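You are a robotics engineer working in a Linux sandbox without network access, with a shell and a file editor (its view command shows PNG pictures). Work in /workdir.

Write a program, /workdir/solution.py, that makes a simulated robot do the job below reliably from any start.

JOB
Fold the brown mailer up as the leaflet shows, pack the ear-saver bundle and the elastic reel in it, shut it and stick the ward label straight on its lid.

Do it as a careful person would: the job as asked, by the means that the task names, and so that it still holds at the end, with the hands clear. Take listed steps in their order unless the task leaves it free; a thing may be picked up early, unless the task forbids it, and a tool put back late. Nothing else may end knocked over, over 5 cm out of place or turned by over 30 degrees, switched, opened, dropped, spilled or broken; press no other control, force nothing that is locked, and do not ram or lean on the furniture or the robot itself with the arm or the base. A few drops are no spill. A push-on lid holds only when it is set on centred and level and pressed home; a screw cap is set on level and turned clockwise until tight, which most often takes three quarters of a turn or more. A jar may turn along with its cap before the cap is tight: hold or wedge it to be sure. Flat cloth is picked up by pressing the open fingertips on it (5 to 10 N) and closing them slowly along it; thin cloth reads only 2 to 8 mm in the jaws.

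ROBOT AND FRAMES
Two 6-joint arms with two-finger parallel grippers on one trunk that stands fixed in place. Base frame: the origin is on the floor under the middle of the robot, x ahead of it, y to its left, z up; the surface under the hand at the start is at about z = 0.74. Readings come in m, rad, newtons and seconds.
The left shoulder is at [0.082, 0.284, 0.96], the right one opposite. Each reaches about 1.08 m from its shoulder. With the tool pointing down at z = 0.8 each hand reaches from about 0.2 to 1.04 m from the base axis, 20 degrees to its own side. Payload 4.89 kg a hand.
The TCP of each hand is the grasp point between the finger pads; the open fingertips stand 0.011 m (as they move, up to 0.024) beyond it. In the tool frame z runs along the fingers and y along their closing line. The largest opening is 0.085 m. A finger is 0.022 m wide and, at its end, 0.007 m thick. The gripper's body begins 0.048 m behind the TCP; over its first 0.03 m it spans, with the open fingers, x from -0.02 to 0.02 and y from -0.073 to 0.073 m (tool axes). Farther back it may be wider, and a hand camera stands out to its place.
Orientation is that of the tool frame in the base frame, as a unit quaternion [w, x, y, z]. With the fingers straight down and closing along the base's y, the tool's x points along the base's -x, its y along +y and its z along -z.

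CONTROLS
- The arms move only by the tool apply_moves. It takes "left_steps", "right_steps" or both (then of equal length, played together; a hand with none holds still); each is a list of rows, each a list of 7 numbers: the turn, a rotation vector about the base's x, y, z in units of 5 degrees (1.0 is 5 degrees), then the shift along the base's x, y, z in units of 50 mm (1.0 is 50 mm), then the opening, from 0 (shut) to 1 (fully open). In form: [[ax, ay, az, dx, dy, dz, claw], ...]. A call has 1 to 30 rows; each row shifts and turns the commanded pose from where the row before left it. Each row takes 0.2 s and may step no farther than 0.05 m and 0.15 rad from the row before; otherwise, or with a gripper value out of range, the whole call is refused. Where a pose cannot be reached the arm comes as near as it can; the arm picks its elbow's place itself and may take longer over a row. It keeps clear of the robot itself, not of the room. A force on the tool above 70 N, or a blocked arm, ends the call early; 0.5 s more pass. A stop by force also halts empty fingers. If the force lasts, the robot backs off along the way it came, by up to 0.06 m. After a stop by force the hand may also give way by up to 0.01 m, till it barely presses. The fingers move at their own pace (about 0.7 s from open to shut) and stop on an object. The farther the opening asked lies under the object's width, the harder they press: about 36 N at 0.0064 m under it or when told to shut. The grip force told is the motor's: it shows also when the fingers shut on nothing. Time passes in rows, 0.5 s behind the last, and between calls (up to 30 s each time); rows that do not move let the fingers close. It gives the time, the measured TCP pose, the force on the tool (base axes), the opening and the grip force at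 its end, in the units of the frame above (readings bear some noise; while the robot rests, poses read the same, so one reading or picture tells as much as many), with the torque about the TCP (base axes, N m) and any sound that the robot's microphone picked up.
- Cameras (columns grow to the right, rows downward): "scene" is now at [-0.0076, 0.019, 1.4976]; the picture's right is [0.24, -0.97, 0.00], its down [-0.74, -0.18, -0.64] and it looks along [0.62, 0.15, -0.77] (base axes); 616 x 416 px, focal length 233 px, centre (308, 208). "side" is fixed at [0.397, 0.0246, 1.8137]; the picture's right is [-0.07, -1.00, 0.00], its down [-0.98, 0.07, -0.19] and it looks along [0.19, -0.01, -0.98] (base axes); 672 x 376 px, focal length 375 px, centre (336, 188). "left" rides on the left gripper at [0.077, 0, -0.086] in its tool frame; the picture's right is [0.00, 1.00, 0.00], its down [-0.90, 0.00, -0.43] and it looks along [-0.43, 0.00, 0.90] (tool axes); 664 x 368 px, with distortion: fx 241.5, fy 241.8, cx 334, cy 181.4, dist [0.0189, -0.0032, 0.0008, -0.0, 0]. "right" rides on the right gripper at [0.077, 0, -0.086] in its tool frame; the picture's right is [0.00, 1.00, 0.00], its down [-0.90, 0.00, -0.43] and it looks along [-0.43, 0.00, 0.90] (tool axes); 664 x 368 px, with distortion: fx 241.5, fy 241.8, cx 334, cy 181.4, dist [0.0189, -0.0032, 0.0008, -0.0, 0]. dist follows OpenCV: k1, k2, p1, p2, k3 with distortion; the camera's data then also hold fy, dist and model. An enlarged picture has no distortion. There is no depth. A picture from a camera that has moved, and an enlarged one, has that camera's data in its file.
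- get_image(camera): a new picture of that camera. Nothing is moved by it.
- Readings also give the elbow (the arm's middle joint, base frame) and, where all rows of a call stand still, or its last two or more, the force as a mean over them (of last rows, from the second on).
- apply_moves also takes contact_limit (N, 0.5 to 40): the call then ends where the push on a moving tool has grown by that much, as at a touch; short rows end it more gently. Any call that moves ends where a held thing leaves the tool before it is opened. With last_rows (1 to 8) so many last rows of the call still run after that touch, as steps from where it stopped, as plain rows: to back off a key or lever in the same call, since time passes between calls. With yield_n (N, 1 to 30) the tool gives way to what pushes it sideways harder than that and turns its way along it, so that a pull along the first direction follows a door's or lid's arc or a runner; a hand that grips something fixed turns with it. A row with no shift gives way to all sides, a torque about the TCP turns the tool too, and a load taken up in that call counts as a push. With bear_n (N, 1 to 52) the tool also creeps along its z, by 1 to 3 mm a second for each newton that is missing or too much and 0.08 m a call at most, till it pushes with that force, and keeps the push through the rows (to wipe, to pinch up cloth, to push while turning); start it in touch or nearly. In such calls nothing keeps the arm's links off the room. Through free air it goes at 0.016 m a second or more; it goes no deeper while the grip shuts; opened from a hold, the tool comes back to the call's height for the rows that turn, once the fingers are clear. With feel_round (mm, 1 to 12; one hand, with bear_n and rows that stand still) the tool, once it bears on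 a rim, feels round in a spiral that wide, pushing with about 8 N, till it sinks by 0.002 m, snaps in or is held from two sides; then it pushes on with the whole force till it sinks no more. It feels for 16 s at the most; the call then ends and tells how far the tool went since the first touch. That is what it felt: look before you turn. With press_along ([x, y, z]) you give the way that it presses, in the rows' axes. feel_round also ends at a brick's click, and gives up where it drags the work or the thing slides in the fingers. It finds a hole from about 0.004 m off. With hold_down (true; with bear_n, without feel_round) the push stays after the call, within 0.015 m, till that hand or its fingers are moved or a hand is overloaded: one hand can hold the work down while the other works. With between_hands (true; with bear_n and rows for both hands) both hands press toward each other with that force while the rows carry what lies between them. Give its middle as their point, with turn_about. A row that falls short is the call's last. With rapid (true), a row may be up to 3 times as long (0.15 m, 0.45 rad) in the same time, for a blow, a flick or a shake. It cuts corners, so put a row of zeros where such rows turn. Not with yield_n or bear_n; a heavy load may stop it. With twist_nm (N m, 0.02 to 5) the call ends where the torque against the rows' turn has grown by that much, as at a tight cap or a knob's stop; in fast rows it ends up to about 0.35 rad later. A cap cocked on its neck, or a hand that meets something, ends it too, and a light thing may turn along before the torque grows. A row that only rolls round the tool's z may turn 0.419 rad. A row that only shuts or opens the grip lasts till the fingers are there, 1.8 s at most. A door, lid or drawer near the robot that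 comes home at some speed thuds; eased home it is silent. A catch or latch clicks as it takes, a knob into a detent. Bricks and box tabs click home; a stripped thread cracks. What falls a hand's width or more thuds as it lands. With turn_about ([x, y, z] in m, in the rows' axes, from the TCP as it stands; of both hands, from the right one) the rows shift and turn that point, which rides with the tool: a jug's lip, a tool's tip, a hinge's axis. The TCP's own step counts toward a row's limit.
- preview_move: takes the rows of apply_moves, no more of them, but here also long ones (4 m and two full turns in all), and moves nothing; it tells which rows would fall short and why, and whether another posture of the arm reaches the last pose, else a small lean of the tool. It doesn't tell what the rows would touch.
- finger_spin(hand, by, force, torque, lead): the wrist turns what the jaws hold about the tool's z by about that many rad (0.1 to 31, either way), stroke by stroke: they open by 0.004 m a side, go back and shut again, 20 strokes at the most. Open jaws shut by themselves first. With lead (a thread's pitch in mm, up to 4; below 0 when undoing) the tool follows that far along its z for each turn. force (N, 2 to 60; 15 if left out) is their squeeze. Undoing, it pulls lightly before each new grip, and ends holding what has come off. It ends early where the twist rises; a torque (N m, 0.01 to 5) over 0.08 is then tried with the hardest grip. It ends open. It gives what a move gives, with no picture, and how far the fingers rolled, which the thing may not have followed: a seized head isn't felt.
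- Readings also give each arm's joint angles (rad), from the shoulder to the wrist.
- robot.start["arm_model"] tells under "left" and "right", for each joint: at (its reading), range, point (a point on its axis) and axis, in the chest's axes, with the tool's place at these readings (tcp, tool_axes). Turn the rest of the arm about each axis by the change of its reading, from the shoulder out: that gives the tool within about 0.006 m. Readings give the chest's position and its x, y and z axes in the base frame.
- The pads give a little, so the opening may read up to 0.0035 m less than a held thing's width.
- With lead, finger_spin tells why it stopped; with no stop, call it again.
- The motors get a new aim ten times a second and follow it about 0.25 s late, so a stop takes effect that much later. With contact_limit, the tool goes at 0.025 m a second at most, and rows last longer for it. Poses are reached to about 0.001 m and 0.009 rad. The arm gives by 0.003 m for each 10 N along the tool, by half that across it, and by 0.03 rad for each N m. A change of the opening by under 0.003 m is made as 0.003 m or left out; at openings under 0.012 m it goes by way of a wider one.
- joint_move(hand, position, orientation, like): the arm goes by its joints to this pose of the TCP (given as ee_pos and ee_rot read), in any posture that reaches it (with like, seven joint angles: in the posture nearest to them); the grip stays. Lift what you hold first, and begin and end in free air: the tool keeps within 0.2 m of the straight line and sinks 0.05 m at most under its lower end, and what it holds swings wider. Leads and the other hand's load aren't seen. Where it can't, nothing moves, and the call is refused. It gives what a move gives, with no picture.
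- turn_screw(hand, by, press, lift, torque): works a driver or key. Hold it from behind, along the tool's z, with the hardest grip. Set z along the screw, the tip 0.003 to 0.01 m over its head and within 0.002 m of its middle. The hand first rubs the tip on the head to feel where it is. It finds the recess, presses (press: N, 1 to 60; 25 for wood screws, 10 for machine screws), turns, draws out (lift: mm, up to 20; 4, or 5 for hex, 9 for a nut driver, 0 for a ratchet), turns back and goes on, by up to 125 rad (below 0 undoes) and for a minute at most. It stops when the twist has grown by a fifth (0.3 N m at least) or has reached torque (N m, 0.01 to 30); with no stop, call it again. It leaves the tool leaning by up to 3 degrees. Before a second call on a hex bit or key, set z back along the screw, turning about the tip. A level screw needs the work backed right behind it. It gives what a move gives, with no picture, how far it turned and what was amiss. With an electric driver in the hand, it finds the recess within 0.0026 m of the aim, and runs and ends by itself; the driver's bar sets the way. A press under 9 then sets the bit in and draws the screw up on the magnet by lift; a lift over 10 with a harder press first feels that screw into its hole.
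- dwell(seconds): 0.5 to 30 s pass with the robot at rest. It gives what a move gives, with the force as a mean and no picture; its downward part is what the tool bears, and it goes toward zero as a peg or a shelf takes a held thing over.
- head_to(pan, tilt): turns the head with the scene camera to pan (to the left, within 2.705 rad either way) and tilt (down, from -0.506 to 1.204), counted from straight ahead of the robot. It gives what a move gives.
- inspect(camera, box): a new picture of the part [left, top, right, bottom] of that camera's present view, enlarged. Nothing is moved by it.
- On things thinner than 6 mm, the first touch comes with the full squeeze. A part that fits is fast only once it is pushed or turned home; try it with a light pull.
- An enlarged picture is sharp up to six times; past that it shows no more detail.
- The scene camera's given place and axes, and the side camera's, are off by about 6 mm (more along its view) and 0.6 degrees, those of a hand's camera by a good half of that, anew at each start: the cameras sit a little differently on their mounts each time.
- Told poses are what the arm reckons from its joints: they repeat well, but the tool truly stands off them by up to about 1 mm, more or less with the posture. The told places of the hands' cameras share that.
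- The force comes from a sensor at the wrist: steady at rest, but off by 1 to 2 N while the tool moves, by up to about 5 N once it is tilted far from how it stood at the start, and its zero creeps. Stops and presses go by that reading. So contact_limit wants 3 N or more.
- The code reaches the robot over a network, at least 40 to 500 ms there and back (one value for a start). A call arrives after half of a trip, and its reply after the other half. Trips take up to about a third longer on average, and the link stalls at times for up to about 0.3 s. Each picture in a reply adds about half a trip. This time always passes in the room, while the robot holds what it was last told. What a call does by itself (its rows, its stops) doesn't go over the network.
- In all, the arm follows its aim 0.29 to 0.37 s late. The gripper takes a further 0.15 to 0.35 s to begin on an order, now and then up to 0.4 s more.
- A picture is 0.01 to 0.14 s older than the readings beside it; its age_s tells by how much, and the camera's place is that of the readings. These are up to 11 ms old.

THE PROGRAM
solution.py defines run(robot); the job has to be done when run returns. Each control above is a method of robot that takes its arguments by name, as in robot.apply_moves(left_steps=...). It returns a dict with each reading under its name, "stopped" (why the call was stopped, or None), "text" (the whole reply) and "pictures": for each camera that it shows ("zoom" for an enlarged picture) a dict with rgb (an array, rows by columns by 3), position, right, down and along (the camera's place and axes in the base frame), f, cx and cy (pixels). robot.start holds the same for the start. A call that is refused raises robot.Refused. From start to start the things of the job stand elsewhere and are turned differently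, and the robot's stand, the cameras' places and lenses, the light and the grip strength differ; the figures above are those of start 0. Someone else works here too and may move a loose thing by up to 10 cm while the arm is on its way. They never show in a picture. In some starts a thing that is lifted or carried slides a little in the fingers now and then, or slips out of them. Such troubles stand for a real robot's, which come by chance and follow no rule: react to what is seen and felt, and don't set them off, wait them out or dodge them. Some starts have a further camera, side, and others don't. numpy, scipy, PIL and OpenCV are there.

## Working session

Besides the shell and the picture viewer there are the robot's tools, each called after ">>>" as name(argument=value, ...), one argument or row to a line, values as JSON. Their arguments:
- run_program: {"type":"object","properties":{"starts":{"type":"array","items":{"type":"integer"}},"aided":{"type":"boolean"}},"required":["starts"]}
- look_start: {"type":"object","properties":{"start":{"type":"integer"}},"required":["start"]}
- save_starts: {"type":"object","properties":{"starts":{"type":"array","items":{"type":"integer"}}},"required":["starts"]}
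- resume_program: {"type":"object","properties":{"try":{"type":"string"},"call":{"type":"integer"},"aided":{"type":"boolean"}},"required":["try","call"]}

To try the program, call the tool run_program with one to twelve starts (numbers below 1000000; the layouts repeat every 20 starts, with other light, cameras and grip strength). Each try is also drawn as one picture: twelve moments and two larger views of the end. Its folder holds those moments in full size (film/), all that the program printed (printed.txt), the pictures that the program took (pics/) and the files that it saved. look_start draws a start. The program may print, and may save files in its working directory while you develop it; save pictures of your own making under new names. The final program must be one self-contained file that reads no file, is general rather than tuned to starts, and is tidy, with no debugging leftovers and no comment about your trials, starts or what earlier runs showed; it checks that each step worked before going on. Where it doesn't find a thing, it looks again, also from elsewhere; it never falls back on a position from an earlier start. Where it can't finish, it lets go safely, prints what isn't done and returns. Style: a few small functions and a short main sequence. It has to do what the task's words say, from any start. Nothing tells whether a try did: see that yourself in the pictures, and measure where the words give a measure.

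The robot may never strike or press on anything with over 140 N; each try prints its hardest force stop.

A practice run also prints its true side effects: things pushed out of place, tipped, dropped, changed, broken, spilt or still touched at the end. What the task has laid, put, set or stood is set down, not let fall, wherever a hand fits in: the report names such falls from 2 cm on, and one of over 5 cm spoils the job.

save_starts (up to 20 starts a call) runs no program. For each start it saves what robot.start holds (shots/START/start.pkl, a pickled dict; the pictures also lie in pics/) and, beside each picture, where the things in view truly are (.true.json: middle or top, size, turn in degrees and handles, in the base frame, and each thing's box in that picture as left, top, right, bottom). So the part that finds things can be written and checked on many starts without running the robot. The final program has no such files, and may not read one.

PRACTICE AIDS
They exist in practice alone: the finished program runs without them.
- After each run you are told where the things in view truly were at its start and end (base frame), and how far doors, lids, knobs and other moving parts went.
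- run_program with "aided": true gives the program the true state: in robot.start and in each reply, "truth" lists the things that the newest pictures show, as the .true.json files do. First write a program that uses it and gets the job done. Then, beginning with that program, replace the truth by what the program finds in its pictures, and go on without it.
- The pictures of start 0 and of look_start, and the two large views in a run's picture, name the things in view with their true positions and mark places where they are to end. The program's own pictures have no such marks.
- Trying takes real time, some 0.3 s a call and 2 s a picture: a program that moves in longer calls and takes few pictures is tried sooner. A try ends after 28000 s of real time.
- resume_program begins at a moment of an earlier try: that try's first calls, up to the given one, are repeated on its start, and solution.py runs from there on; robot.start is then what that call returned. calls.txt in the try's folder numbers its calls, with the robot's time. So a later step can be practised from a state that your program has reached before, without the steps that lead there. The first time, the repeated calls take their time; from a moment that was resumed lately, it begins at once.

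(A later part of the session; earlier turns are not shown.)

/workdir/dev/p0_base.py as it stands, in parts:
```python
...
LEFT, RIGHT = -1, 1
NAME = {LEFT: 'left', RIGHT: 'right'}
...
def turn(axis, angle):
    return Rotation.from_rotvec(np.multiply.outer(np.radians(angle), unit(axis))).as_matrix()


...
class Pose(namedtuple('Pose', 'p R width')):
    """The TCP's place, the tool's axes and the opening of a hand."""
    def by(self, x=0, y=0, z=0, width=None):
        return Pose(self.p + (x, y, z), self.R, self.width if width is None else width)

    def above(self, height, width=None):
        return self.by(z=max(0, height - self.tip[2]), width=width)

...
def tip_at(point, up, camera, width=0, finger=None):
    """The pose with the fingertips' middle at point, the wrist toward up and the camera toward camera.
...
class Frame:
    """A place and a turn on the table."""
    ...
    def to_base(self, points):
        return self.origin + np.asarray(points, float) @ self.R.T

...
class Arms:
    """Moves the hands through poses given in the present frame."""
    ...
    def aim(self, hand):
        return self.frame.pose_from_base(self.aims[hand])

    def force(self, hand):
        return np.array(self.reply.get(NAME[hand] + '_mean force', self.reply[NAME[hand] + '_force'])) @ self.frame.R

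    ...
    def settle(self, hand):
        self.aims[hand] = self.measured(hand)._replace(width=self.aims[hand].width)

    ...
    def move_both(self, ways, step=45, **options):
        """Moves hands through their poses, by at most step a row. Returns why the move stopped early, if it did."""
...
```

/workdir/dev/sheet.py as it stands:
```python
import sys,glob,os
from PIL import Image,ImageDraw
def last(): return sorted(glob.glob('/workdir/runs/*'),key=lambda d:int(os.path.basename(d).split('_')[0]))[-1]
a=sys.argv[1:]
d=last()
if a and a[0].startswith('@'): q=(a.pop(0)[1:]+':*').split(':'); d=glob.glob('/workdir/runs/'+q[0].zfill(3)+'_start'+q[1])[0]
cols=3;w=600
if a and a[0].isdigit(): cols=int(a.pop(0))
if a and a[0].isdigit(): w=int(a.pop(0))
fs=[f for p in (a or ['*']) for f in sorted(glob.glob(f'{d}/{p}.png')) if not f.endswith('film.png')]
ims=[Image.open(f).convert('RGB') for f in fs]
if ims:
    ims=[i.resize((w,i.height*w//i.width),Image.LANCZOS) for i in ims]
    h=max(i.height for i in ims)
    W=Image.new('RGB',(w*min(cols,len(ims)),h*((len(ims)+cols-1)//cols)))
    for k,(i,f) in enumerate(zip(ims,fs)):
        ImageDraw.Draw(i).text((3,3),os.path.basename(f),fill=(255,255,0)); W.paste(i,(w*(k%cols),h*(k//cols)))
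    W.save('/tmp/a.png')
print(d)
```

>>> run_program(
  starts=[38,78,98],
  aided=true,
)

```text
start 38: the program ran to its end; ended at 15 s after 9 calls; force stops 0; side effects: sp mailer is still touched; picture: runs/042_start38/film.png
truly, at the start (base frame, m): brown mailer middle [0.679, -0.145, 0.741], turned -23.0 degrees; ear-saver bundle middle [0.413, 0.127, 0.749], turned 115.0 degrees; brown mailer inside top [0.681, -0.141, 0.743], turned -23.0 degrees; elastic reel middle [0.483, 0.216, 0.749], turned 97.0 degrees; ward label middle [0.88, -0.427, 0.815], turned -16.0 degrees; brown mailer front wall middle [0.644, -0.225, 0.741], turned to 0.0 degrees (shut 90.0, open 0.0); brown mailer left front ear middle [0.53, -0.174, 0.741], turned to -0.0 degrees (shut 90.0, open 0.0); brown mailer right front ear middle [0.759, -0.274, 0.741], turned to -0.0 degrees (shut 90.0, open 0.0); brown mailer left outer wall middle [0.555, -0.091, 0.741], turned to -0.0 degrees (shut 90.0, open 0.0); brown mailer left wall top middle [0.523, -0.077, 0.741], turned to 0.0 degrees (shut 90.0, open 0.0); brown mailer left lid wing middle [0.643, 0.062, 0.741], turned to 0.0 degrees (shut 90.0, open 0.0); brown mailer left inner wall middle [0.492, -0.063, 0.741], turned to 0.0 degrees (shut 90.0, open 0.0); brown mailer left back ear middle [0.599, -0.015, 0.741], turned to 0.0 degrees (shut 90.0, open 0.0); brown mailer right outer wall middle [0.803, -0.198, 0.741], turned to -0.0 degrees (shut 90.0, open 0.0); brown mailer right wall top middle [0.835, -0.212, 0.741], turned to 0.0 degrees (shut 90.0, open 0.0); brown mailer back wall middle [0.714, -0.064, 0.741], turned to -0.0 degrees (shut 90.0, open 0.0)
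truly, at the end (base frame, m): brown mailer middle [0.675, -0.122, 0.741], turned -17.0 degrees; ear-saver bundle middle [0.413, 0.127, 0.749], turned 115.0 degrees; brown mailer inside top [0.676, -0.119, 0.743], turned -17.0 degrees; elastic reel middle [0.483, 0.216, 0.749], turned 97.0 degrees; ward label middle [0.88, -0.427, 0.815], turned -16.0 degrees; brown mailer back wall middle [0.701, -0.038, 0.741], turned to 0.0 degrees (shut 90.0, open 0.0); brown mailer front wall middle [0.648, -0.206, 0.742], turned to 0.2 degrees (shut 90.0, open 0.0); brown mailer right outer wall middle [0.803, -0.163, 0.742], turned to 0.1 degrees (shut 90.0, open 0.0); brown mailer right back ear middle [0.82, -0.077, 0.742], turned to 0.3 degrees (shut 90.0, open 0.0); brown mailer left outer wall middle [0.546, -0.082, 0.742], turned to 0.1 degrees (shut 90.0, open 0.0); brown mailer left back ear middle [0.581, -0.002, 0.742], turned to 0.3 degrees (shut 90.0, open 0.0); brown mailer lid middle [0.727, 0.044, 0.741], turned to -0.0 degrees (shut 90.0, open 0.0); brown mailer right front ear middle [0.768, -0.242, 0.742], turned to 0.0 degrees (shut 90.0, open 0.0); brown mailer right wall top middle [0.837, -0.173, 0.742], turned to -0.0 degrees (shut 90.0, open 0.0); brown mailer left front ear middle [0.529, -0.168, 0.742], turned to 0.0 degrees (shut 90.0, open 0.0); brown mailer left wall top middle [0.512, -0.072, 0.742], turned to 0.0 degrees (shut 90.0, open 0.0)
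truly, parts that move: brown mailer front wall turns from 90 (shut) to 0 (open) degrees: 0 at the start, 0 to 0.2 on the way, 0.2 at the end; brown mailer left front ear turns from 90 (shut) to 0 (open) degrees: -0 at the start, -0 to -0 on the way, 0 at the end; brown mailer right front ear turns from 90 (shut) to 0 (open) degrees: -0 at the start, -0 to -0 on the way, 0 at the end; brown mailer left outer wall turns from 90 (shut) to 0 (open) degrees: -0 at the start, -0 to 0.1 on the way, 0.1 at the end; brown mailer left wall top turns from 90 (shut) to 0 (open) degrees: 0 at the start, 0 to 0 on the way, 0 at the end; brown mailer left lid wing turns from 90 (shut) to 0 (open) degrees: 0 at the start, 0 to 0.1 on the way, 0.1 at the end; brown mailer left inner wall turns from 90 (shut) to 0 (open) degrees: 0 at the start, 0 to 0 on the way, 0 at the end; brown mailer left back ear turns from 90 (shut) to 0 (open) degrees: 0 at the start, 0 to 0.3 on the way, 0.3 at the end

start 78: the program ran to its end; ended at 15 s after 9 calls; force stops 0; side effects: sp mailer is still touched; picture: runs/042_start78/film.png
truly, at the start (base frame, m): brown mailer middle [0.679, -0.145, 0.741], turned -23.0 degrees; ear-saver bundle middle [0.413, 0.127, 0.749], turned 115.0 degrees; brown mailer inside top [0.681, -0.141, 0.743], turned -23.0 degrees; elastic reel middle [0.484, 0.216, 0.749], turned 97.0 degrees; ward label middle [0.88, -0.427, 0.815], turned -16.0 degrees; brown mailer left lid wing middle [0.643, 0.061, 0.741], turned to 0.0 degrees (shut 90.0, open 0.0); brown mailer left back ear middle [0.599, -0.016, 0.741], turned to 0.0 degrees (shut 90.0, open 0.0); brown mailer left front ear middle [0.53, -0.175, 0.741], turned to -0.0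 degrees (shut 90.0, open 0.0); brown mailer left inner wall middle [0.492, -0.064, 0.741], turned to 0.0 degrees (shut 90.0, open 0.0); brown mailer front wall middle [0.644, -0.225, 0.741], turned to 0.0 degrees (shut 90.0, open 0.0); brown mailer left wall top middle [0.523, -0.077, 0.741], turned to 0.0 degrees (shut 90.0, open 0.0); brown mailer left outer wall middle [0.555, -0.091, 0.741], turned to -0.0 degrees (shut 90.0, open 0.0); brown mailer lid middle [0.748, 0.015, 0.741], turned to -0.0 degrees (shut 90.0, open 0.0); brown mailer tuck flap middle [0.781, 0.091, 0.741], turned to -0.0 degrees (shut 90.0, open 0.0); brown mailer back wall middle [0.714, -0.064, 0.741], turned to -0.0 degrees (shut 90.0, open 0.0); brown mailer right front ear middle [0.759, -0.274, 0.741], turned to -0.0 degrees (shut 90.0, open 0.0)
truly, at the end (base frame, m): brown mailer middle [0.676, -0.125, 0.741], turned -16.0 degrees; ear-saver bundle middle [0.413, 0.127, 0.749], turned 115.0 degrees; brown mailer inside top [0.677, -0.121, 0.743], turned -16.0 degrees; elastic reel middle [0.484, 0.216, 0.749], turned 97.0 degrees; ward label middle [0.88, -0.427, 0.815], turned -16.0 degrees; brown mailer back wall middle [0.7, -0.04, 0.741], turned to 0.0 degrees (shut 90.0, open 0.0); brown mailer front wall middle [0.651, -0.209, 0.742], turned to 0.2 degrees (shut 90.0, open 0.0); brown mailer right outer wall middle [0.805, -0.163, 0.742], turned to 0.2 degrees (shut 90.0, open 0.0); brown mailer right back ear middle [0.82, -0.077, 0.742], turned to 0.2 degrees (shut 90.0, open 0.0); brown mailer left outer wall middle [0.546, -0.087, 0.742], turned to 0.0 degrees (shut 90.0, open 0.0); brown mailer left back ear middle [0.58, -0.006, 0.742], turned to 0.1 degrees (shut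 90.0, open 0.0); brown mailer lid middle [0.725, 0.043, 0.742], turned to -0.0 degrees (shut 90.0, open 0.0); brown mailer right front ear middle [0.771, -0.243, 0.742], turned to 0.0 degrees (shut 90.0, open 0.0); brown mailer right wall top middle [0.839, -0.172, 0.742], turned to -0.1 degrees (shut 90.0, open 0.0); brown mailer left front ear middle [0.531, -0.173, 0.742], turned to 0.0 degrees (shut 90.0, open 0.0); brown mailer left wall top middle [0.513, -0.077, 0.742], turned to 0.0 degrees (shut 90.0, open 0.0)
truly, parts that move: brown mailer left lid wing turns from 90 (shut) to 0 (open) degrees: 0 at the start, 0 to 0.1 on the way, 0.1 at the end; brown mailer left back ear turns from 90 (shut) to 0 (open) degrees: 0 at the start, 0 to 0.1 on the way, 0.1 at the end; brown mailer left front ear turns from 90 (shut) to 0 (open) degrees: -0 at the start, -0 to -0 on the way, 0 at the end; brown mailer left inner wall turns from 90 (shut) to 0 (open) degrees: 0 at the start, 0 to 0 on the way, 0 at the end; brown mailer front wall turns from 90 (shut) to 0 (open) degrees: 0 at the start, 0 to 0.2 on the way, 0.2 at the end; brown mailer left wall top turns from 90 (shut) to 0 (open) degrees: 0 at the start, 0 to 0 on the way, 0 at the end; brown mailer left outer wall turns from 90 (shut) to 0 (open) degrees: -0 at the start, -0 to -0 on the way, 0 at the end; brown mailer lid turns from 90 (shut) to 0 (open) degrees: -0 at the start, -0 to -0 on the way, -0 at the end

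start 98: the program ran to its end; ended at 16 s after 9 calls; force stops 0; side effects: sp mailer is still touched; picture: runs/042_start98/film.png
truly, at the start (base frame, m): brown mailer middle [0.679, -0.145, 0.741], turned -23.0 degrees; ear-saver bundle middle [0.413, 0.127, 0.749], turned 115.0 degrees; brown mailer inside top [0.681, -0.141, 0.743], turned -23.0 degrees; elastic reel middle [0.483, 0.216, 0.749], turned 97.0 degrees; ward label middle [0.88, -0.427, 0.815], turned -16.0 degrees; brown mailer front wall middle [0.644, -0.225, 0.741], turned to 0.0 degrees (shut 90.0, open 0.0); brown mailer right front ear middle [0.759, -0.274, 0.741], turned to -0.0 degrees (shut 90.0, open 0.0); brown mailer left front ear middle [0.53, -0.174, 0.741], turned to -0.0 degrees (shut 90.0, open 0.0); brown mailer right outer wall middle [0.803, -0.198, 0.741], turned to -0.0 degrees (shut 90.0, open 0.0); brown mailer right wall top middle [0.835, -0.212, 0.741], turned to 0.0 degrees (shut 90.0, open 0.0); label feeder middle [0.893, -0.381, 0.777], turned -16.0 degrees; brown mailer left lid wing middle [0.643, 0.062, 0.741], turned to 0.0 degrees (shut 90.0, open 0.0); brown mailer right inner wall middle [0.866, -0.226, 0.741], turned to 0.0 degrees (shut 90.0, open 0.0); brown mailer left back ear middle [0.599, -0.015, 0.741], turned to 0.0 degrees (shut 90.0, open 0.0); brown mailer left outer wall middle [0.555, -0.091, 0.741], turned to -0.0 degrees (shut 90.0, open 0.0); brown mailer back wall middle [0.714, -0.064, 0.741], turned to -0.0 degrees (shut 90.0, open 0.0)
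truly, at the end (base frame, m): brown mailer middle [0.678, -0.129, 0.741], turned -15.0 degrees; ear-saver bundle middle [0.413, 0.127, 0.749], turned 115.0 degrees; brown mailer inside top [0.679, -0.125, 0.743], turned -15.0 degrees; elastic reel middle [0.483, 0.216, 0.749], turned 97.0 degrees; ward label middle [0.88, -0.427, 0.815], turned -16.0 degrees; brown mailer back wall middle [0.701, -0.044, 0.742], turned to 0.0 degrees (shut 90.0, open 0.0); brown mailer front wall middle [0.656, -0.214, 0.742], turned to 0.2 degrees (shut 90.0, open 0.0); brown mailer right outer wall middle [0.809, -0.163, 0.742], turned to 0.3 degrees (shut 90.0, open 0.0); brown mailer right back ear middle [0.821, -0.077, 0.742], turned to 0.4 degrees (shut 90.0, open 0.0); brown mailer left outer wall middle [0.548, -0.095, 0.742], turned to 0.2 degrees (shut 90.0, open 0.0); brown mailer left back ear middle [0.579, -0.014, 0.742], turned to 0.1 degrees (shut 90.0, open 0.0); brown mailer lid middle [0.722, 0.04, 0.742], turned to -0.0 degrees (shut 90.0, open 0.0); brown mailer right front ear middle [0.778, -0.244, 0.742], turned to 0.3 degrees (shut 90.0, open 0.0); brown mailer right wall top middle [0.843, -0.172, 0.742], turned to -0.1 degrees (shut 90.0, open 0.0); brown mailer left front ear middle [0.536, -0.182, 0.742], turned to 0.1 degrees (shut 90.0, open 0.0); brown mailer left wall top middle [0.514, -0.086, 0.742], turned to 0.0 degrees (shut 90.0, open 0.0)
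truly, parts that move: brown mailer front wall turns from 90 (shut) to 0 (open) degrees: 0 at the start, 0 to 0.2 on the way, 0.2 at the end; brown mailer right front ear turns from 90 (shut) to 0 (open) degrees: -0 at the start, -0 to 0.3 on the way, 0.3 at the end; brown mailer left front ear turns from 90 (shut) to 0 (open) degrees: -0 at the start, -0 to 0.1 on the way, 0.1 at the end; brown mailer right outer wall turns from 90 (shut) to 0 (open) degrees: -0 at the start, -0 to 0.3 on the way, 0.3 at the end; brown mailer right wall top turns from 90 (shut) to 0 (open) degrees: 0 at the start, -0.1 to 0 on the way, -0.1 at the end; brown mailer left lid wing turns from 90 (shut) to 0 (open) degrees: 0 at the start, 0 to 0.3 on the way, 0.3 at the end; brown mailer right inner wall turns from 90 (shut) to 0 (open) degrees: 0 at the start, 0 to 0 on the way, 0 at the end; brown mailer left back ear turns from 90 (shut) to 0 (open) degrees: 0 at the start, 0 to 0.1 on the way, 0.1 at the end
```

```bash
cd /workdir; dev/lg
```

```text
## 042_start38
F [-0.9 -3.1  7.9]
b 10 (0, 0, -40) got [ 3.  2. -2.] F [-1.  -0.9  8.3] w 85.0 [12.  16.   1.9] None
b 10 (-30, 80, 0) got [-11.  53.  37.] F [ 1.3 -3.3  8. ] w 85.0 [-44.1  76.6   2.2] None
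b 10 (30, -60, 40) got [ 26. -57.  46.] F [-3.2  3.6 11.2] w 85.0 [-9.7 39.8  2. ] None
## 042_start78
F [-2.6  0.1  8.3]
p 12 (0, 0, -40) got [ 3.  2. -2.] F [-4.1 -2.2 11.2] w 85.0 [12.6 15.6  2.5] None
p 12 (-30, 80, 0) got [-11.  56.  37.] F [ 2.3 -3.4  7.5] w 85.0 [-44.5  76.5   2.3] None
p 12 (30, -60, 40) got [ 27. -60.  47.] F [-1.6  1.8  8.9] w 85.0 [-8.  40.1  2.3] None
## 042_start98
F [-3.9 -4.1 19.1]
p 22 (0, 0, -40) got [ 2.  1. -1.] F [-3.9  1.5 12.8] w 85.0 [12.7 17.1 -0.3] None
p 22 (-30, 80, 0) got [-9. 46. 39.] F [ 2.5 -6.  14.4] w 85.0 [-43.   77.1   1.5] None
p 22 (30, -60, 40) got [ 29. -64.  48.] F [-2.7  4.2 10.7] w 85.0 [-7.8 40.7 -0.5] None
```

```bash
cd /workdir; cat > dev/x4.py <<'E'
import os
def run(robot):
    S=int(os.getcwd().split('start')[-1].split('_')[0]); V=S//20; log=open('log.txt','w')
    np.set_printoptions(precision=1,suppress=True)
    a=Arms(robot); mid=np.array([0,50,0.])
    def T():
        r=robot.get_image(camera='side'); t=[t for t in r['truth'] if t['name']=='brown mailer'][0]
        return Frame(t['centre'][0]*1e3,t['centre'][1]*1e3,t['yaw'],740)
    for N,step,pts in((6,15,0),(6,40,0),(12,40,0),(8,30,1)):
      for d in((0,0,30),(20,50,0),(-20,-50,-30)):
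        f=a.frame=T(); pt=({LEFT:(-118,180),RIGHT:(125,-85)},{LEFT:(-50,170),RIGHT:(135,0)})[pts]
        P={h:tip_at((*pt[h],3),Z,-Y+h*X) for h in NAME}
        a.move_both({h:[a.aim(h).above(60),P[h].by(z=40),P[h].by(z=6)] for h in NAME}); [a.settle(h) for h in NAME]; F0={h:a.force(h) for h in NAME}
        a.move_both({h:[P[h].by(z=-N/2.4)] for h in NAME},5); F=[(a.force(h)-F0[h])[2] for h in NAME]
        def way(h,t):
            q=P[h].by(z=-N/2.4); R=turn(Z,d[2]*t); return Pose(mid+R@(q.p-mid)+np.array([*d[:2],0])@f.R*t,R@q.R,0)
        a.move_both({h:[way(h,t) for t in np.linspace(0,1,int(90/step)+2)[1:]] for h in NAME},step+10)
        n=T(); print(N,step,pts,d,'got',(n.to_base(mid)-f.to_base(mid))[:2],n.yaw-f.yaw,'F',np.array(F),a.force(1)-F0[1],file=log)
E
dev/mk p0_base.py x4.py
```

```text
(no output)
```

>>> run_program(
  starts=[38],
  aided=true,
)

```text
start 38: the program ran to its end; ended at 69 s after 60 calls; force stops 0; side effects: sp mailer is still touched; sp mailer front is still touched; sp mailer right front ear is still touched; sp mailer lid is still touched; sp mailer right side is still touched; picture: runs/043_start38/film.png
truly, at the start (base frame, m): brown mailer middle [0.679, -0.145, 0.741], turned -23.0 degrees; ear-saver bundle middle [0.413, 0.127, 0.749], turned 115.0 degrees; brown mailer inside top [0.681, -0.141, 0.743], turned -23.0 degrees; elastic reel middle [0.483, 0.216, 0.749], turned 97.0 degrees; ward label middle [0.88, -0.427, 0.815], turned -16.0 degrees; brown mailer front wall middle [0.644, -0.225, 0.741], turned to 0.0 degrees (shut 90.0, open 0.0); brown mailer left front ear middle [0.53, -0.174, 0.741], turned to -0.0 degrees (shut 90.0, open 0.0); brown mailer right front ear middle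 [0.759, -0.274, 0.741], turned to -0.0 degrees (shut 90.0, open 0.0); brown mailer left outer wall middle [0.555, -0.091, 0.741], turned to -0.0 degrees (shut 90.0, open 0.0); brown mailer left wall top middle [0.523, -0.077, 0.741], turned to 0.0 degrees (shut 90.0, open 0.0); brown mailer left lid wing middle [0.643, 0.062, 0.741], turned to 0.0 degrees (shut 90.0, open 0.0); brown mailer left inner wall middle [0.492, -0.063, 0.741], turned to 0.0 degrees (shut 90.0, open 0.0); brown mailer left back ear middle [0.599, -0.015, 0.741], turned to 0.0 degrees (shut 90.0, open 0.0); brown mailer right outer wall middle [0.803, -0.198, 0.741], turned to -0.0 degrees (shut 90.0, open 0.0); brown mailer right wall top middle [0.835, -0.212, 0.741], turned to 0.0 degrees (shut 90.0, open 0.0); brown mailer back wall middle [0.714, -0.064, 0.741], turned to -0.0 degrees (shut 90.0, open 0.0)
truly, at the end (base frame, m): brown mailer middle [0.745, -0.157, 0.742], turned -19.0 degrees; ear-saver bundle middle [0.413, 0.127, 0.749], turned 115.0 degrees; brown mailer inside top [0.746, -0.153, 0.743], turned -19.0 degrees; elastic reel middle [0.483, 0.216, 0.749], turned 97.0 degrees; ward label middle [0.88, -0.427, 0.815], turned -16.0 degrees; brown mailer lid middle [0.803, 0.008, 0.741], turned to 0.1 degrees (shut 90.0, open 0.0); brown mailer right front ear middle [0.834, -0.28, 0.741], turned to 0.0 degrees (shut 90.0, open 0.0); brown mailer right outer wall middle [0.872, -0.202, 0.742], turned to 0.0 degrees (shut 90.0, open 0.0); brown mailer back wall middle [0.774, -0.074, 0.742], turned to -0.1 degrees (shut 90.0, open 0.0); brown mailer left lid wing middle [0.694, 0.046, 0.742], turned to 0.3 degrees (shut 90.0, open 0.0); brown mailer right wall top middle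 [0.905, -0.213, 0.742], turned to 0.5 degrees (shut 90.0, open 0.0); brown mailer tuck flap middle [0.83, 0.086, 0.742], turned to 0.5 degrees (shut 90.0, open 0.0); brown mailer front wall middle [0.716, -0.24, 0.741], turned to 0.0 degrees (shut 90.0, open 0.0); brown mailer right inner wall middle [0.938, -0.224, 0.742], turned to 0.1 degrees (shut 90.0, open 0.0); brown mailer left back ear middle [0.656, -0.034, 0.742], turned to 0.2 degrees (shut 90.0, open 0.0); brown mailer right back ear middle [0.892, -0.116, 0.742], turned to 0.3 degrees (shut 90.0, open 0.0)
truly, parts that move: brown mailer front wall turns from 90 (shut) to 0 (open) degrees: 0 at the start, -0.4 to 0.1 on the way, 0 at the end; brown mailer left front ear turns from 90 (shut) to 0 (open) degrees: -0 at the start, -0 to -0 on the way, -0 at the end; brown mailer right front ear turns from 90 (shut) to 0 (open) degrees: -0 at the start, -0.1 to 0.1 on the way, 0 at the end; brown mailer left outer wall turns from 90 (shut) to 0 (open) degrees: -0 at the start, -0 to -0 on the way, 0 at the end; brown mailer left wall top turns from 90 (shut) to 0 (open) degrees: 0 at the start, 0 to 0 on the way, 0 at the end; brown mailer left lid wing turns from 90 (shut) to 0 (open) degrees: 0 at the start, -0.2 to 0.3 on the way, 0.3 at the end; brown mailer left inner wall turns from 90 (shut) to 0 (open) degrees: 0 at the start, 0 to 0 on the way, 0 at the end; brown mailer left back ear turns from 90 (shut) to 0 (open) degrees: 0 at the start, 0 to 0.2 on the way, 0.2 at the end
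```

```bash
cd /workdir; dev/lg
```

```text
## 043_start38
6 15 0 (0, 0, 30) got [6.  0.9] 19.0 F [5.  4.9] [-0.8 -3.   8.6]
6 15 0 (20, 50, 0) got [12.9 31.9] -1.0 F [5.6 3.4] [-0.2 -2.2  4.7]
6 15 0 (-20, -50, -30) got [  0.6 -31.1] -16.0 F [2.9 2.6] [-0.8  1.1  0.2]
6 40 0 (0, 0, 30) got [ 3.7 -2.7] 18.0 F [3.2 4. ] [-2.3 -3.4  8.4]
6 40 0 (20, 50, 0) got [13. 35.] 0.0 F [3.2 5.4] [-0.3 -2.5  7.2]
6 40 0 (-20, -50, -30) got [ -0.5 -33.9] -17.0 F [4.1 5.6] [1.8 3.1 2.8]
12 40 0 (0, 0, 30) got [ 1. -6.] 21.0 F [8.9 8.5] [-1.3 -2.8  9.4]
12 40 0 (20, 50, 0) got [16. 38.] 0.0 F [9.  7.2] [-2.3 -4.  11.8]
12 40 0 (-20, -50, -30) got [ -0.2 -38.3] -22.0 F [8.1 6.8] [3.7 4.2 9.8]
8 30 1 (0, 0, 30) got [-4.6 -0.9] 16.0 F [5.6 8.2] [-1.6 -3.2  8.1]
8 30 1 (20, 50, 0) got [14. 33.] 0.0 F [5.6 4.5] [-0.6 -3.3  7.3]
8 30 1 (-20, -50, -30) got [  0.9 -36.5] -14.0 F [5.4 6.4] [1.3 2.5 6.7]
```

```bash
cd /workdir; grep -ah -B1 -A1 "STOP" runs/03[3-9]*/log.txt | cut -c1-170 | head -20; diff <(tr -d ' ' < dev/fold.py) <(tr -d ' ' < dev/f9.py) | cut -c1-330 | head -30; grep -a -i -m3 "left the" runs/035*/calls.txt runs/033*/calls.txt | cut -c1-400; tail -3 runs/035*/calls.txt | cut -c1-300
```

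```text
down tip[95.2 -0.2 48.7] e[-1.8 -0.1 2.4] F[-0.3 -1.1 5.6] w69 O[-0.4 0.0 12.1] lbe=90 lfe=90 liw=94 low=90 lwt=87 rbe=88 rfe=89 riw=69 row=80 rwt=54 box(-0 -1 1 0 0)
STOP stopped in row 9 (right hand): the held thing left the tool; the commanded pose is now the
in tip[97.6 -0.3 11.4] e[0.0 0.0 0.0] F[-0.2 -0.4 0.0] w14 O[-0.2 0.0 1.9] lbe=90 lfe=90 liw=94 low=90 lwt=87 rbe=90 rfe=90 riw=104 row=90 rwt=75 box(-0 -1 2 0 0)
--
ear-saver bundle [  1. -33.  12.] 180.0 0
STOP stopped in row 20 (left hand): the force on the tool passed its limit at 70 N (the reading
in play if 'passed its limit' in r['stopped']: raise Short() ^^^^^^^^^^^^^ <run_path>.Short
--
look s2  bw=91 fw=90 llw=103 lwt=85 l=42 rfe=90 riw=94 rlw=103 row=90 rwt=86 tf=78 box(3 8 1 1 0)
STOP stopped in row 7 (left hand): the held thing left the tool; the commanded pose is now the 
home tip[-0.0 -28.7 83.8] e[0.0 0.0 0.0] F[-0.1 0.3 0.7] w0 O[1.3 0.3 2.0] fw=89 liw=95 llw=103 lwt=85 l=82 rfe=90 riw=94 rlw=103 row=90 rwt=86 tf=96 box(4 19 1 -4 0)
100a101,103
> defrun(robot):
> stages(robot,B,[('first',first),('back',back),('pinch',lambdag:pinch_front(g,1)),('earsL',lambdag:ears(g,-1)),('sideL',lambdag:(side(g,-1,45),need(g,'leftwalltop',60))),
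> ('un',lambdag:unpinch(g,1)),('earsR',lambdag:ears(g,1)),('sideR',lambdag:side(g,1,30))])
196 416.3 s dwell
197 416.5 s inspect
198 418.1 s dwell
```

```bash
cd /workdir; cat dev/g1b.py | cut -c1-300; dev/lq 36 | cut -c1-200 | head -30; dev/lq 35 | cut -c1-170 | sed -n '18,34p'
```

```text
def carry(g,s,name,w0,grip,axis,place,up,cam,wr):
    for h in(250,110,60,60):
        g.snap('h%s%d'%(name[:3],h) if h<250 else '',cam=H[s] if h<250 else 'side'); t=g.T[name]; c=(np.array(t['centre'])-g.C)@g.M*1e3; g.p(h,c)
        d=np.array([*cs(t['yaw']-g.yaw),0]) if axis else np.array(cam,float); d=d*np.sign(d@cam)
        wi=t['size'][1]*1e3
        a=g.at((c[0],c[1],grip),Z,d,wi); a=(a[0],a[1],w0)
        g.air(s,([g.up(g.cmd[s],250,w0)] if h==250 else [])+[g.up(a,h)])
    g.mv(s,[a],20); g.play({s:[(a[0],a[1],wi-8)]*3}); g.st('grip',s)
    b=g.at(place,up,cam,wi); b=(b[0],b[1],wi-8)
    g.air(s,[g.up(g.cmd[s],260),g.by(g.up(b,260),(0,-25,0)),g.by(g.up(b,110),(0,-15,0)),g.by(b,(0,0,25))]); g.st('over',s)
    g.mv(s,[b],8); g.st('down',s); g.play({s:[g.by(b,(0,0,0),wr)]*2}); g.air(s,[g.by(b,(0,0,60),wr),g.by(b,(0,-25,130),wr)])
    g.look('p'+name[:3],(0,0,30),0.15); g.p(name,np.round((np.array(g.T[name]['centre'])-g.C)@g.M*1e3),g.T[name]['yaw']-g.yaw,g.T[name]['tilt'])
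def pack(g):
    unpinch(g,-1); g.air(1,[g.at((130,0,150),Z,FR,30),g.at((280,-60,200),Z,FR,30)]); g.look('p0',(0,0,30),0.2); g.frame()
    carry(g,-1,'ear-saver bundle',60,10,True,(0,-25,19),lean(0,6),(-1,0,0),35)
    carry(g,-1,'elastic reel',80,5,False,(0,22,8),lean(0,-6),FR,64)
def pinch_wall(g,s,x):
    P=lambda z,w:g.at((x,-56.5,z),lean(s*14,-4),(s,0,0),w)
    g.air(s,[g.by(P(150,22),(0,-30,0)),P(85,22),P(36,22)]); g.play({s:[P(36,3),P(36,0),P(36,0)]}); g.mv(s,[g.by(g.cmd[s],(0,0,-6))],4); g.st('pinch',s)
def wing(g,s):
    up=lean(s*55); cam=(s,0,0)
    def P(x,y,w): return g.pad((s*(x+6.3),y,121),up,cam,w,-Y_)
    def A(b,gap=0):
        c,k=cs(b); return P(92+38*c+1.5*k,56.5-38*k+1.5*c+6.5+gap,0)
    g.air(s,[g.by(A(0),(s*70,-60,60)),g.by(A(0),(s*55,22,15)),A(0,20)])
    g.mv(s,[A(b) for b in(0,12,25,38,52,66,80)],10); g.st('w80',s)
    g.play({s:[P(100,26,w) for w in(12,24,36,46,46)]})
    g.play({s:[P(x,y,y2-y) for x,y,y2 in((92,26,72),(85,27,70),(78,28,68),(72,31,66),(67,35,63),(63,40,61),(61,46,60),(60,50,59),(60,53,57),(60,54,56),(60,54,56))]}); g.st('w180',s)
def unwing(g,s):
    a=g.cmd[s]; g.play({s:[g.by(a,(0,-w/2+8,0),w) for w in(16,30,44)]+[g.by(a,(s*20,-16,8),48),g.by(a,(s*45,-16,20),48)]}); g.air(s,[g.by(a,(s*90,-40,50),0)])
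def wings(g):
    g.frame(); g.air(-1,[g.at((-200,-60,200),lean(-30),(-1,-1,0))]); pinch_wall(g,1,0); wing(g,-1); unpinch(g,1); wing(g,1); g.note(g.r.dwell(seconds=8)); g.look('w',(0,30,100),0.2)
    unwing(g,-1); g.look('w1',(0,30,100),0.2)
def vee(g,s,a,f,s1=36,slack=0,t=0):
    ca,ka=cs(a); cf,kf=cs(a+f); corner=np.array([56.5-109.5*ka,63+109.5*ca])
    p1=corner+s1*np.array([-kf,cf])+1.5*np.array([cf,kf]); ct,kt=cs(t); e=np.array([ct,kt]); n=np.array([ca,ka])
    w=((corner-p1)@n+1.5)/(e@n)+slack
    return g.pad((0,*p1),lean(s*8,-t),(s,0,0),w,-Y_)
def tuck(g,s=-1):
    def P(y,z,w): return g.pad((0,y,z),lean(s*8),(s,0,0),w,-Y_)
    def A(f,gap=0):
        c,k=cs(f); return P(56.5-40*k+1.5*c+6.5+gap,172.5+40*c+1.5*k+1.5,0)
    g.air(s,[g.at((s*150,0,270),lean(s*20),(s,0,0)),g.by(A(0,20),(0,0,50)),A(0,20)])
    g.mv(s,[A(f) for f in(0,12,25,38,52,66,78)],10); g.st('t80',s)
    g.play({s:[P(23,184,w) for w in(12,24,36,48,48)]})
    g.mv(s,[vee(g,s,0,f,slack=k) for f,k in((88,10),(98,7),(106,4),(112,0))],6); g.st('t112',s); g.look('t',(0,30,100),0.2)
def shut(g,s=-1):
    unwing(g,-s); g.look('s0',(0,30,100),0.2)
    a=g.at((-s*109,5,66),lean(-s*14),(-s,0,0)); g.air(-s,[g.by(a,(-s*40,-20,50)),g.by(a,(0,0,8))]); g.mv(-s,[g.by(a,(0,0,-9))],5); g.st('hold',-s)
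    for As in((8,16,24),(32,40),(48,55),(61,66)):
        g.mv(s,[vee(g,s,a,np.interp(a,(0,50),(112,117)),t=np.interp(a,(20,66),(0,15))) for a in As],10); g.st('a%d'%a if 0 else 'a%d'%As[-1],s)
    g.look('s1',(0,0,80),0.15)
    b=g.cmd[s]; g.air(s,[g.by(b,(0,-6,8),b[2]+10),g.by(b,(0,-5,50),b[2]+10)]); g.look('s2',(0,0,80),0.15)
    P=lambda y,z:g.at((0,y,z),lean(s*8),(s,0,0))
    g.air(s,[P(-10,150),P(-10,125)]); g.mv(s,[P(-25,95),P(-35,75),P(-36,66),P(-36,60)],8); g.st('home',s)
    g.note(g.r.dwell(seconds=5)); g.air(s,[P(-36,100),g.at((s*150,-60,160),Z,(s,0,0))]); g.look('s3',(0,0,60),0.15)
    g.release(-s,150); g.note(g.r.dwell(seconds=5)); g.look('s4',(0,0,60),0.15)
## 036_start174
look   llw=103 l=82 rlw=103 tf=96 box(4 19 1 -4 0)
z70 tip[-0.2 -38.6 71.1] F[-0.4 0.2 2.3] w0 O[0.6 -0.2 0.1] llw=103 l=88 rlw=103 tf=92 box(0 0 1 0 0)
z66 tip[-0.0 -38.6 67.3] F[0.1 0.6 2.2] w0 O[0.5 -0.0 0.1] llw=103 l=89 rlw=103 tf=90 box(0 0 1 0 0)
z63 tip[-0.4 -38.5 64.4] F[-0.0 -0.1 2.1] w0 O[0.6 0.1 0.0] llw=103 l=91 rlw=103 tf=88 box(0 0 1 0 0)
z60 tip[-0.1 -39.2 62.3] F[-1.1 -1.0 5.3] w0 O[0.5 0.1 0.1] llw=103 l=92 rlw=103 tf=88 box(0 0 1 0 0)
z57 tip[-0.2 -38.9 62.1] F[-1.3 -3.3 11.8] w0 O[0.6 0.1 0.1] llw=103 l=92 rlw=103 tf=88 box(0 0 1 0 0)
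look h  l=92 rlw=103 tf=88 box(0 0 1 0 0)
== home call 209 t=443.6 wall=67
in tip[-0.0 -20.3 75.5] F[-0.2 2.7 1.0] w24 O[-0.1 1.1 0.4] llw=103 l=92 box(-343 -113 1 0 0)
grip tip[0.1 -18.6 79.3] F[-0.7 6.6 8.9] w0 O[-0.3 1.0 0.2] llw=103 l=92 box(-343 -113 1 0 0)
look l3  l=92 tf=88 box(-343 -113 1 0 0)
grip label [ 0.  0. 81.] -8.0 0 [0.815, 0.827] True
pull tip[0.2 -21.0 79.5] F[-2.3 12.6 -7.9] w0 O[-0.3 1.2 0.3] l=92 tf=88 box(-343 -113 1 0 0)
84 label [-1. -3. 81.] -8.0 0 [0.815, 0.828] True
pull tip[0.3 -29.6 89.6] F[-0.5 8.1 -13.9] w0 O[-0.2 1.1 0.1] l=92 tf=88 box(-343 -113 1 0 0)
95 label [  0. -11.  90.] -8.0 5 [0.822, 0.839] True
pull tip[0.3 -39.6 110.2] F[-1.2 7.7 -14.1] w0 O[-0.2 0.9 0.2] l=92 tf=88 box(-343 -113 1 0 0)
115 label [ -1. -22. 106.] -8.0 17 [0.833, 0.859] True
pull tip[0.1 -60.7 147.0] F[-1.2 1.9 -20.9] w0 O[-0.1 1.1 0.3] l=92 tf=88 box(-343 -113 1 0 0)
150 label [ -1. -45. 134.] -8.0 52 [0.846, 0.902] True
look l5  l=92 tf=88 box(-343 -113 1 0 0)
== fetch call 227 t=465.9 wall=150
down tip[0.4 22.4 10.4] F[-0.8 1.5 6.5] w54 O[0.1 -0.4 -0.5] l=-5 box(0 2 1 0 0)
look pela  l=-2 box(0 4 1 0 0)
elastic reel [-0. 24. 12.] 11.0 0
== pack call 150 t=311.2 wall=150
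pinch tip[0.1 -56.2 35.4] F[0.2 -3.9 15.5] w3 O[0.1 1.0 0.7] box(0 2 4 0 3)
w80 tip[-107.6 25.4 121.0] F[-4.1 2.9 0.5] w0 O[0.7 -3.0 13.1] llw=63 box(1 3 7 0 5)
w180 tip[-66.9 55.4 121.5] F[-5.5 3.9 2.2] w6 O[3.9 -1.1 13.0] llw=172 l=-2 box(3 3 3 -1 2)
w80 tip[107.4 25.7 121.1] F[4.4 2.3 -0.6] w0 O[-2.6 -0.2 1.5] llw=172 l=-2 rlw=82 box(1 -2 3 -1 1)
w180 tip[67.4 55.5 121.3] F[6.7 -0.1 -0.1] w8 O[-4.7 1.4 1.4] llw=172 l=-1 rlw=172 box(3 1 4 0 1)
look w  llw=172 l=-1 rlw=172 box(3 1 4 0 1)
look w1  llw=104 l=-1 rlw=172 box(0 1 3 -1 1)
== wings call 171 t=364.9 wall=366
t80 tip[-0.8 25.1 186.3] F[-1.0 4.1 5.2] w0 O[1.2 -3.3 -0.3] llw=104 l=1 rlw=172 tf=72 box(3 -0 1 1 0)
t112 tip[-0.1 40.7 164.0] F[-0.5 3.9 7.5] w36 O[2.6 -1.5 0.1] llw=104 rlw=172 tf=110 box(2 2 2 -1 0)
look t  llw=104 rlw=172 tf=110 box(2 2 2 -1 0)
== tuck call 177 t=376.3 wall=415
look s0  llw=104 l=5 rlw=104 tf=108 box(3 8 1 2 0)
```

```bash
cd /workdir; dev/lq 35 | cut -c1-170 | sed -n '35,52p'; python dev/sheet.py @35 3 520 't' 's1' 's2'
```

```text
hold tip[109.0 5.4 64.6] F[-0.3 -4.8 19.3] w0 O[0.0 0.3 3.4] llw=103 l=5 rlw=104 tf=108 box(3 8 1 2 0)
a24 tip[0.1 5.1 140.5] F[1.5 0.6 7.1] w37 O[-0.5 -3.4 18.0] llw=103 l=26 rlw=103 tf=107 box(3 8 1 2 0)
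a40 tip[0.2 -10.6 120.9] F[1.1 -0.3 7.3] w43 O[-0.5 -2.5 17.7] llw=103 l=41 rlw=103 tf=105 box(3 8 1 2 0)
a55 tip[0.4 -18.5 98.5] F[-0.3 -2.9 8.1] w47 O[-0.4 -1.4 17.1] llw=103 l=57 rlw=103 tf=105 box(3 8 1 2 0)
a66 tip[0.1 -18.6 89.2] F[-2.6 -3.3 22.6] w57 O[0.3 -1.4 16.9] llw=103 l=60 rlw=103 tf=102 box(3 8 1 1 0)
look s1  llw=103 l=60 rlw=103 tf=102 box(3 8 1 1 0)
look s2  llw=103 l=42 rlw=103 tf=78 box(3 8 1 1 0)
STOP stopped in row 7 (left hand): the held thing left the tool; the commanded pose is now the 
home tip[-0.0 -28.7 83.8] F[-0.1 0.3 0.7] w0 O[1.3 0.3 2.0] llw=103 l=82 rlw=103 tf=96 box(4 19 1 -4 0)
look s3  l=82 rlw=103 tf=96 box(4 19 1 -4 0)
look s4  llw=103 l=82 rlw=103 tf=96 box(4 19 1 -4 0)
== shut call 198 t=418.1 wall=569
/workdir/runs/035_start174
```

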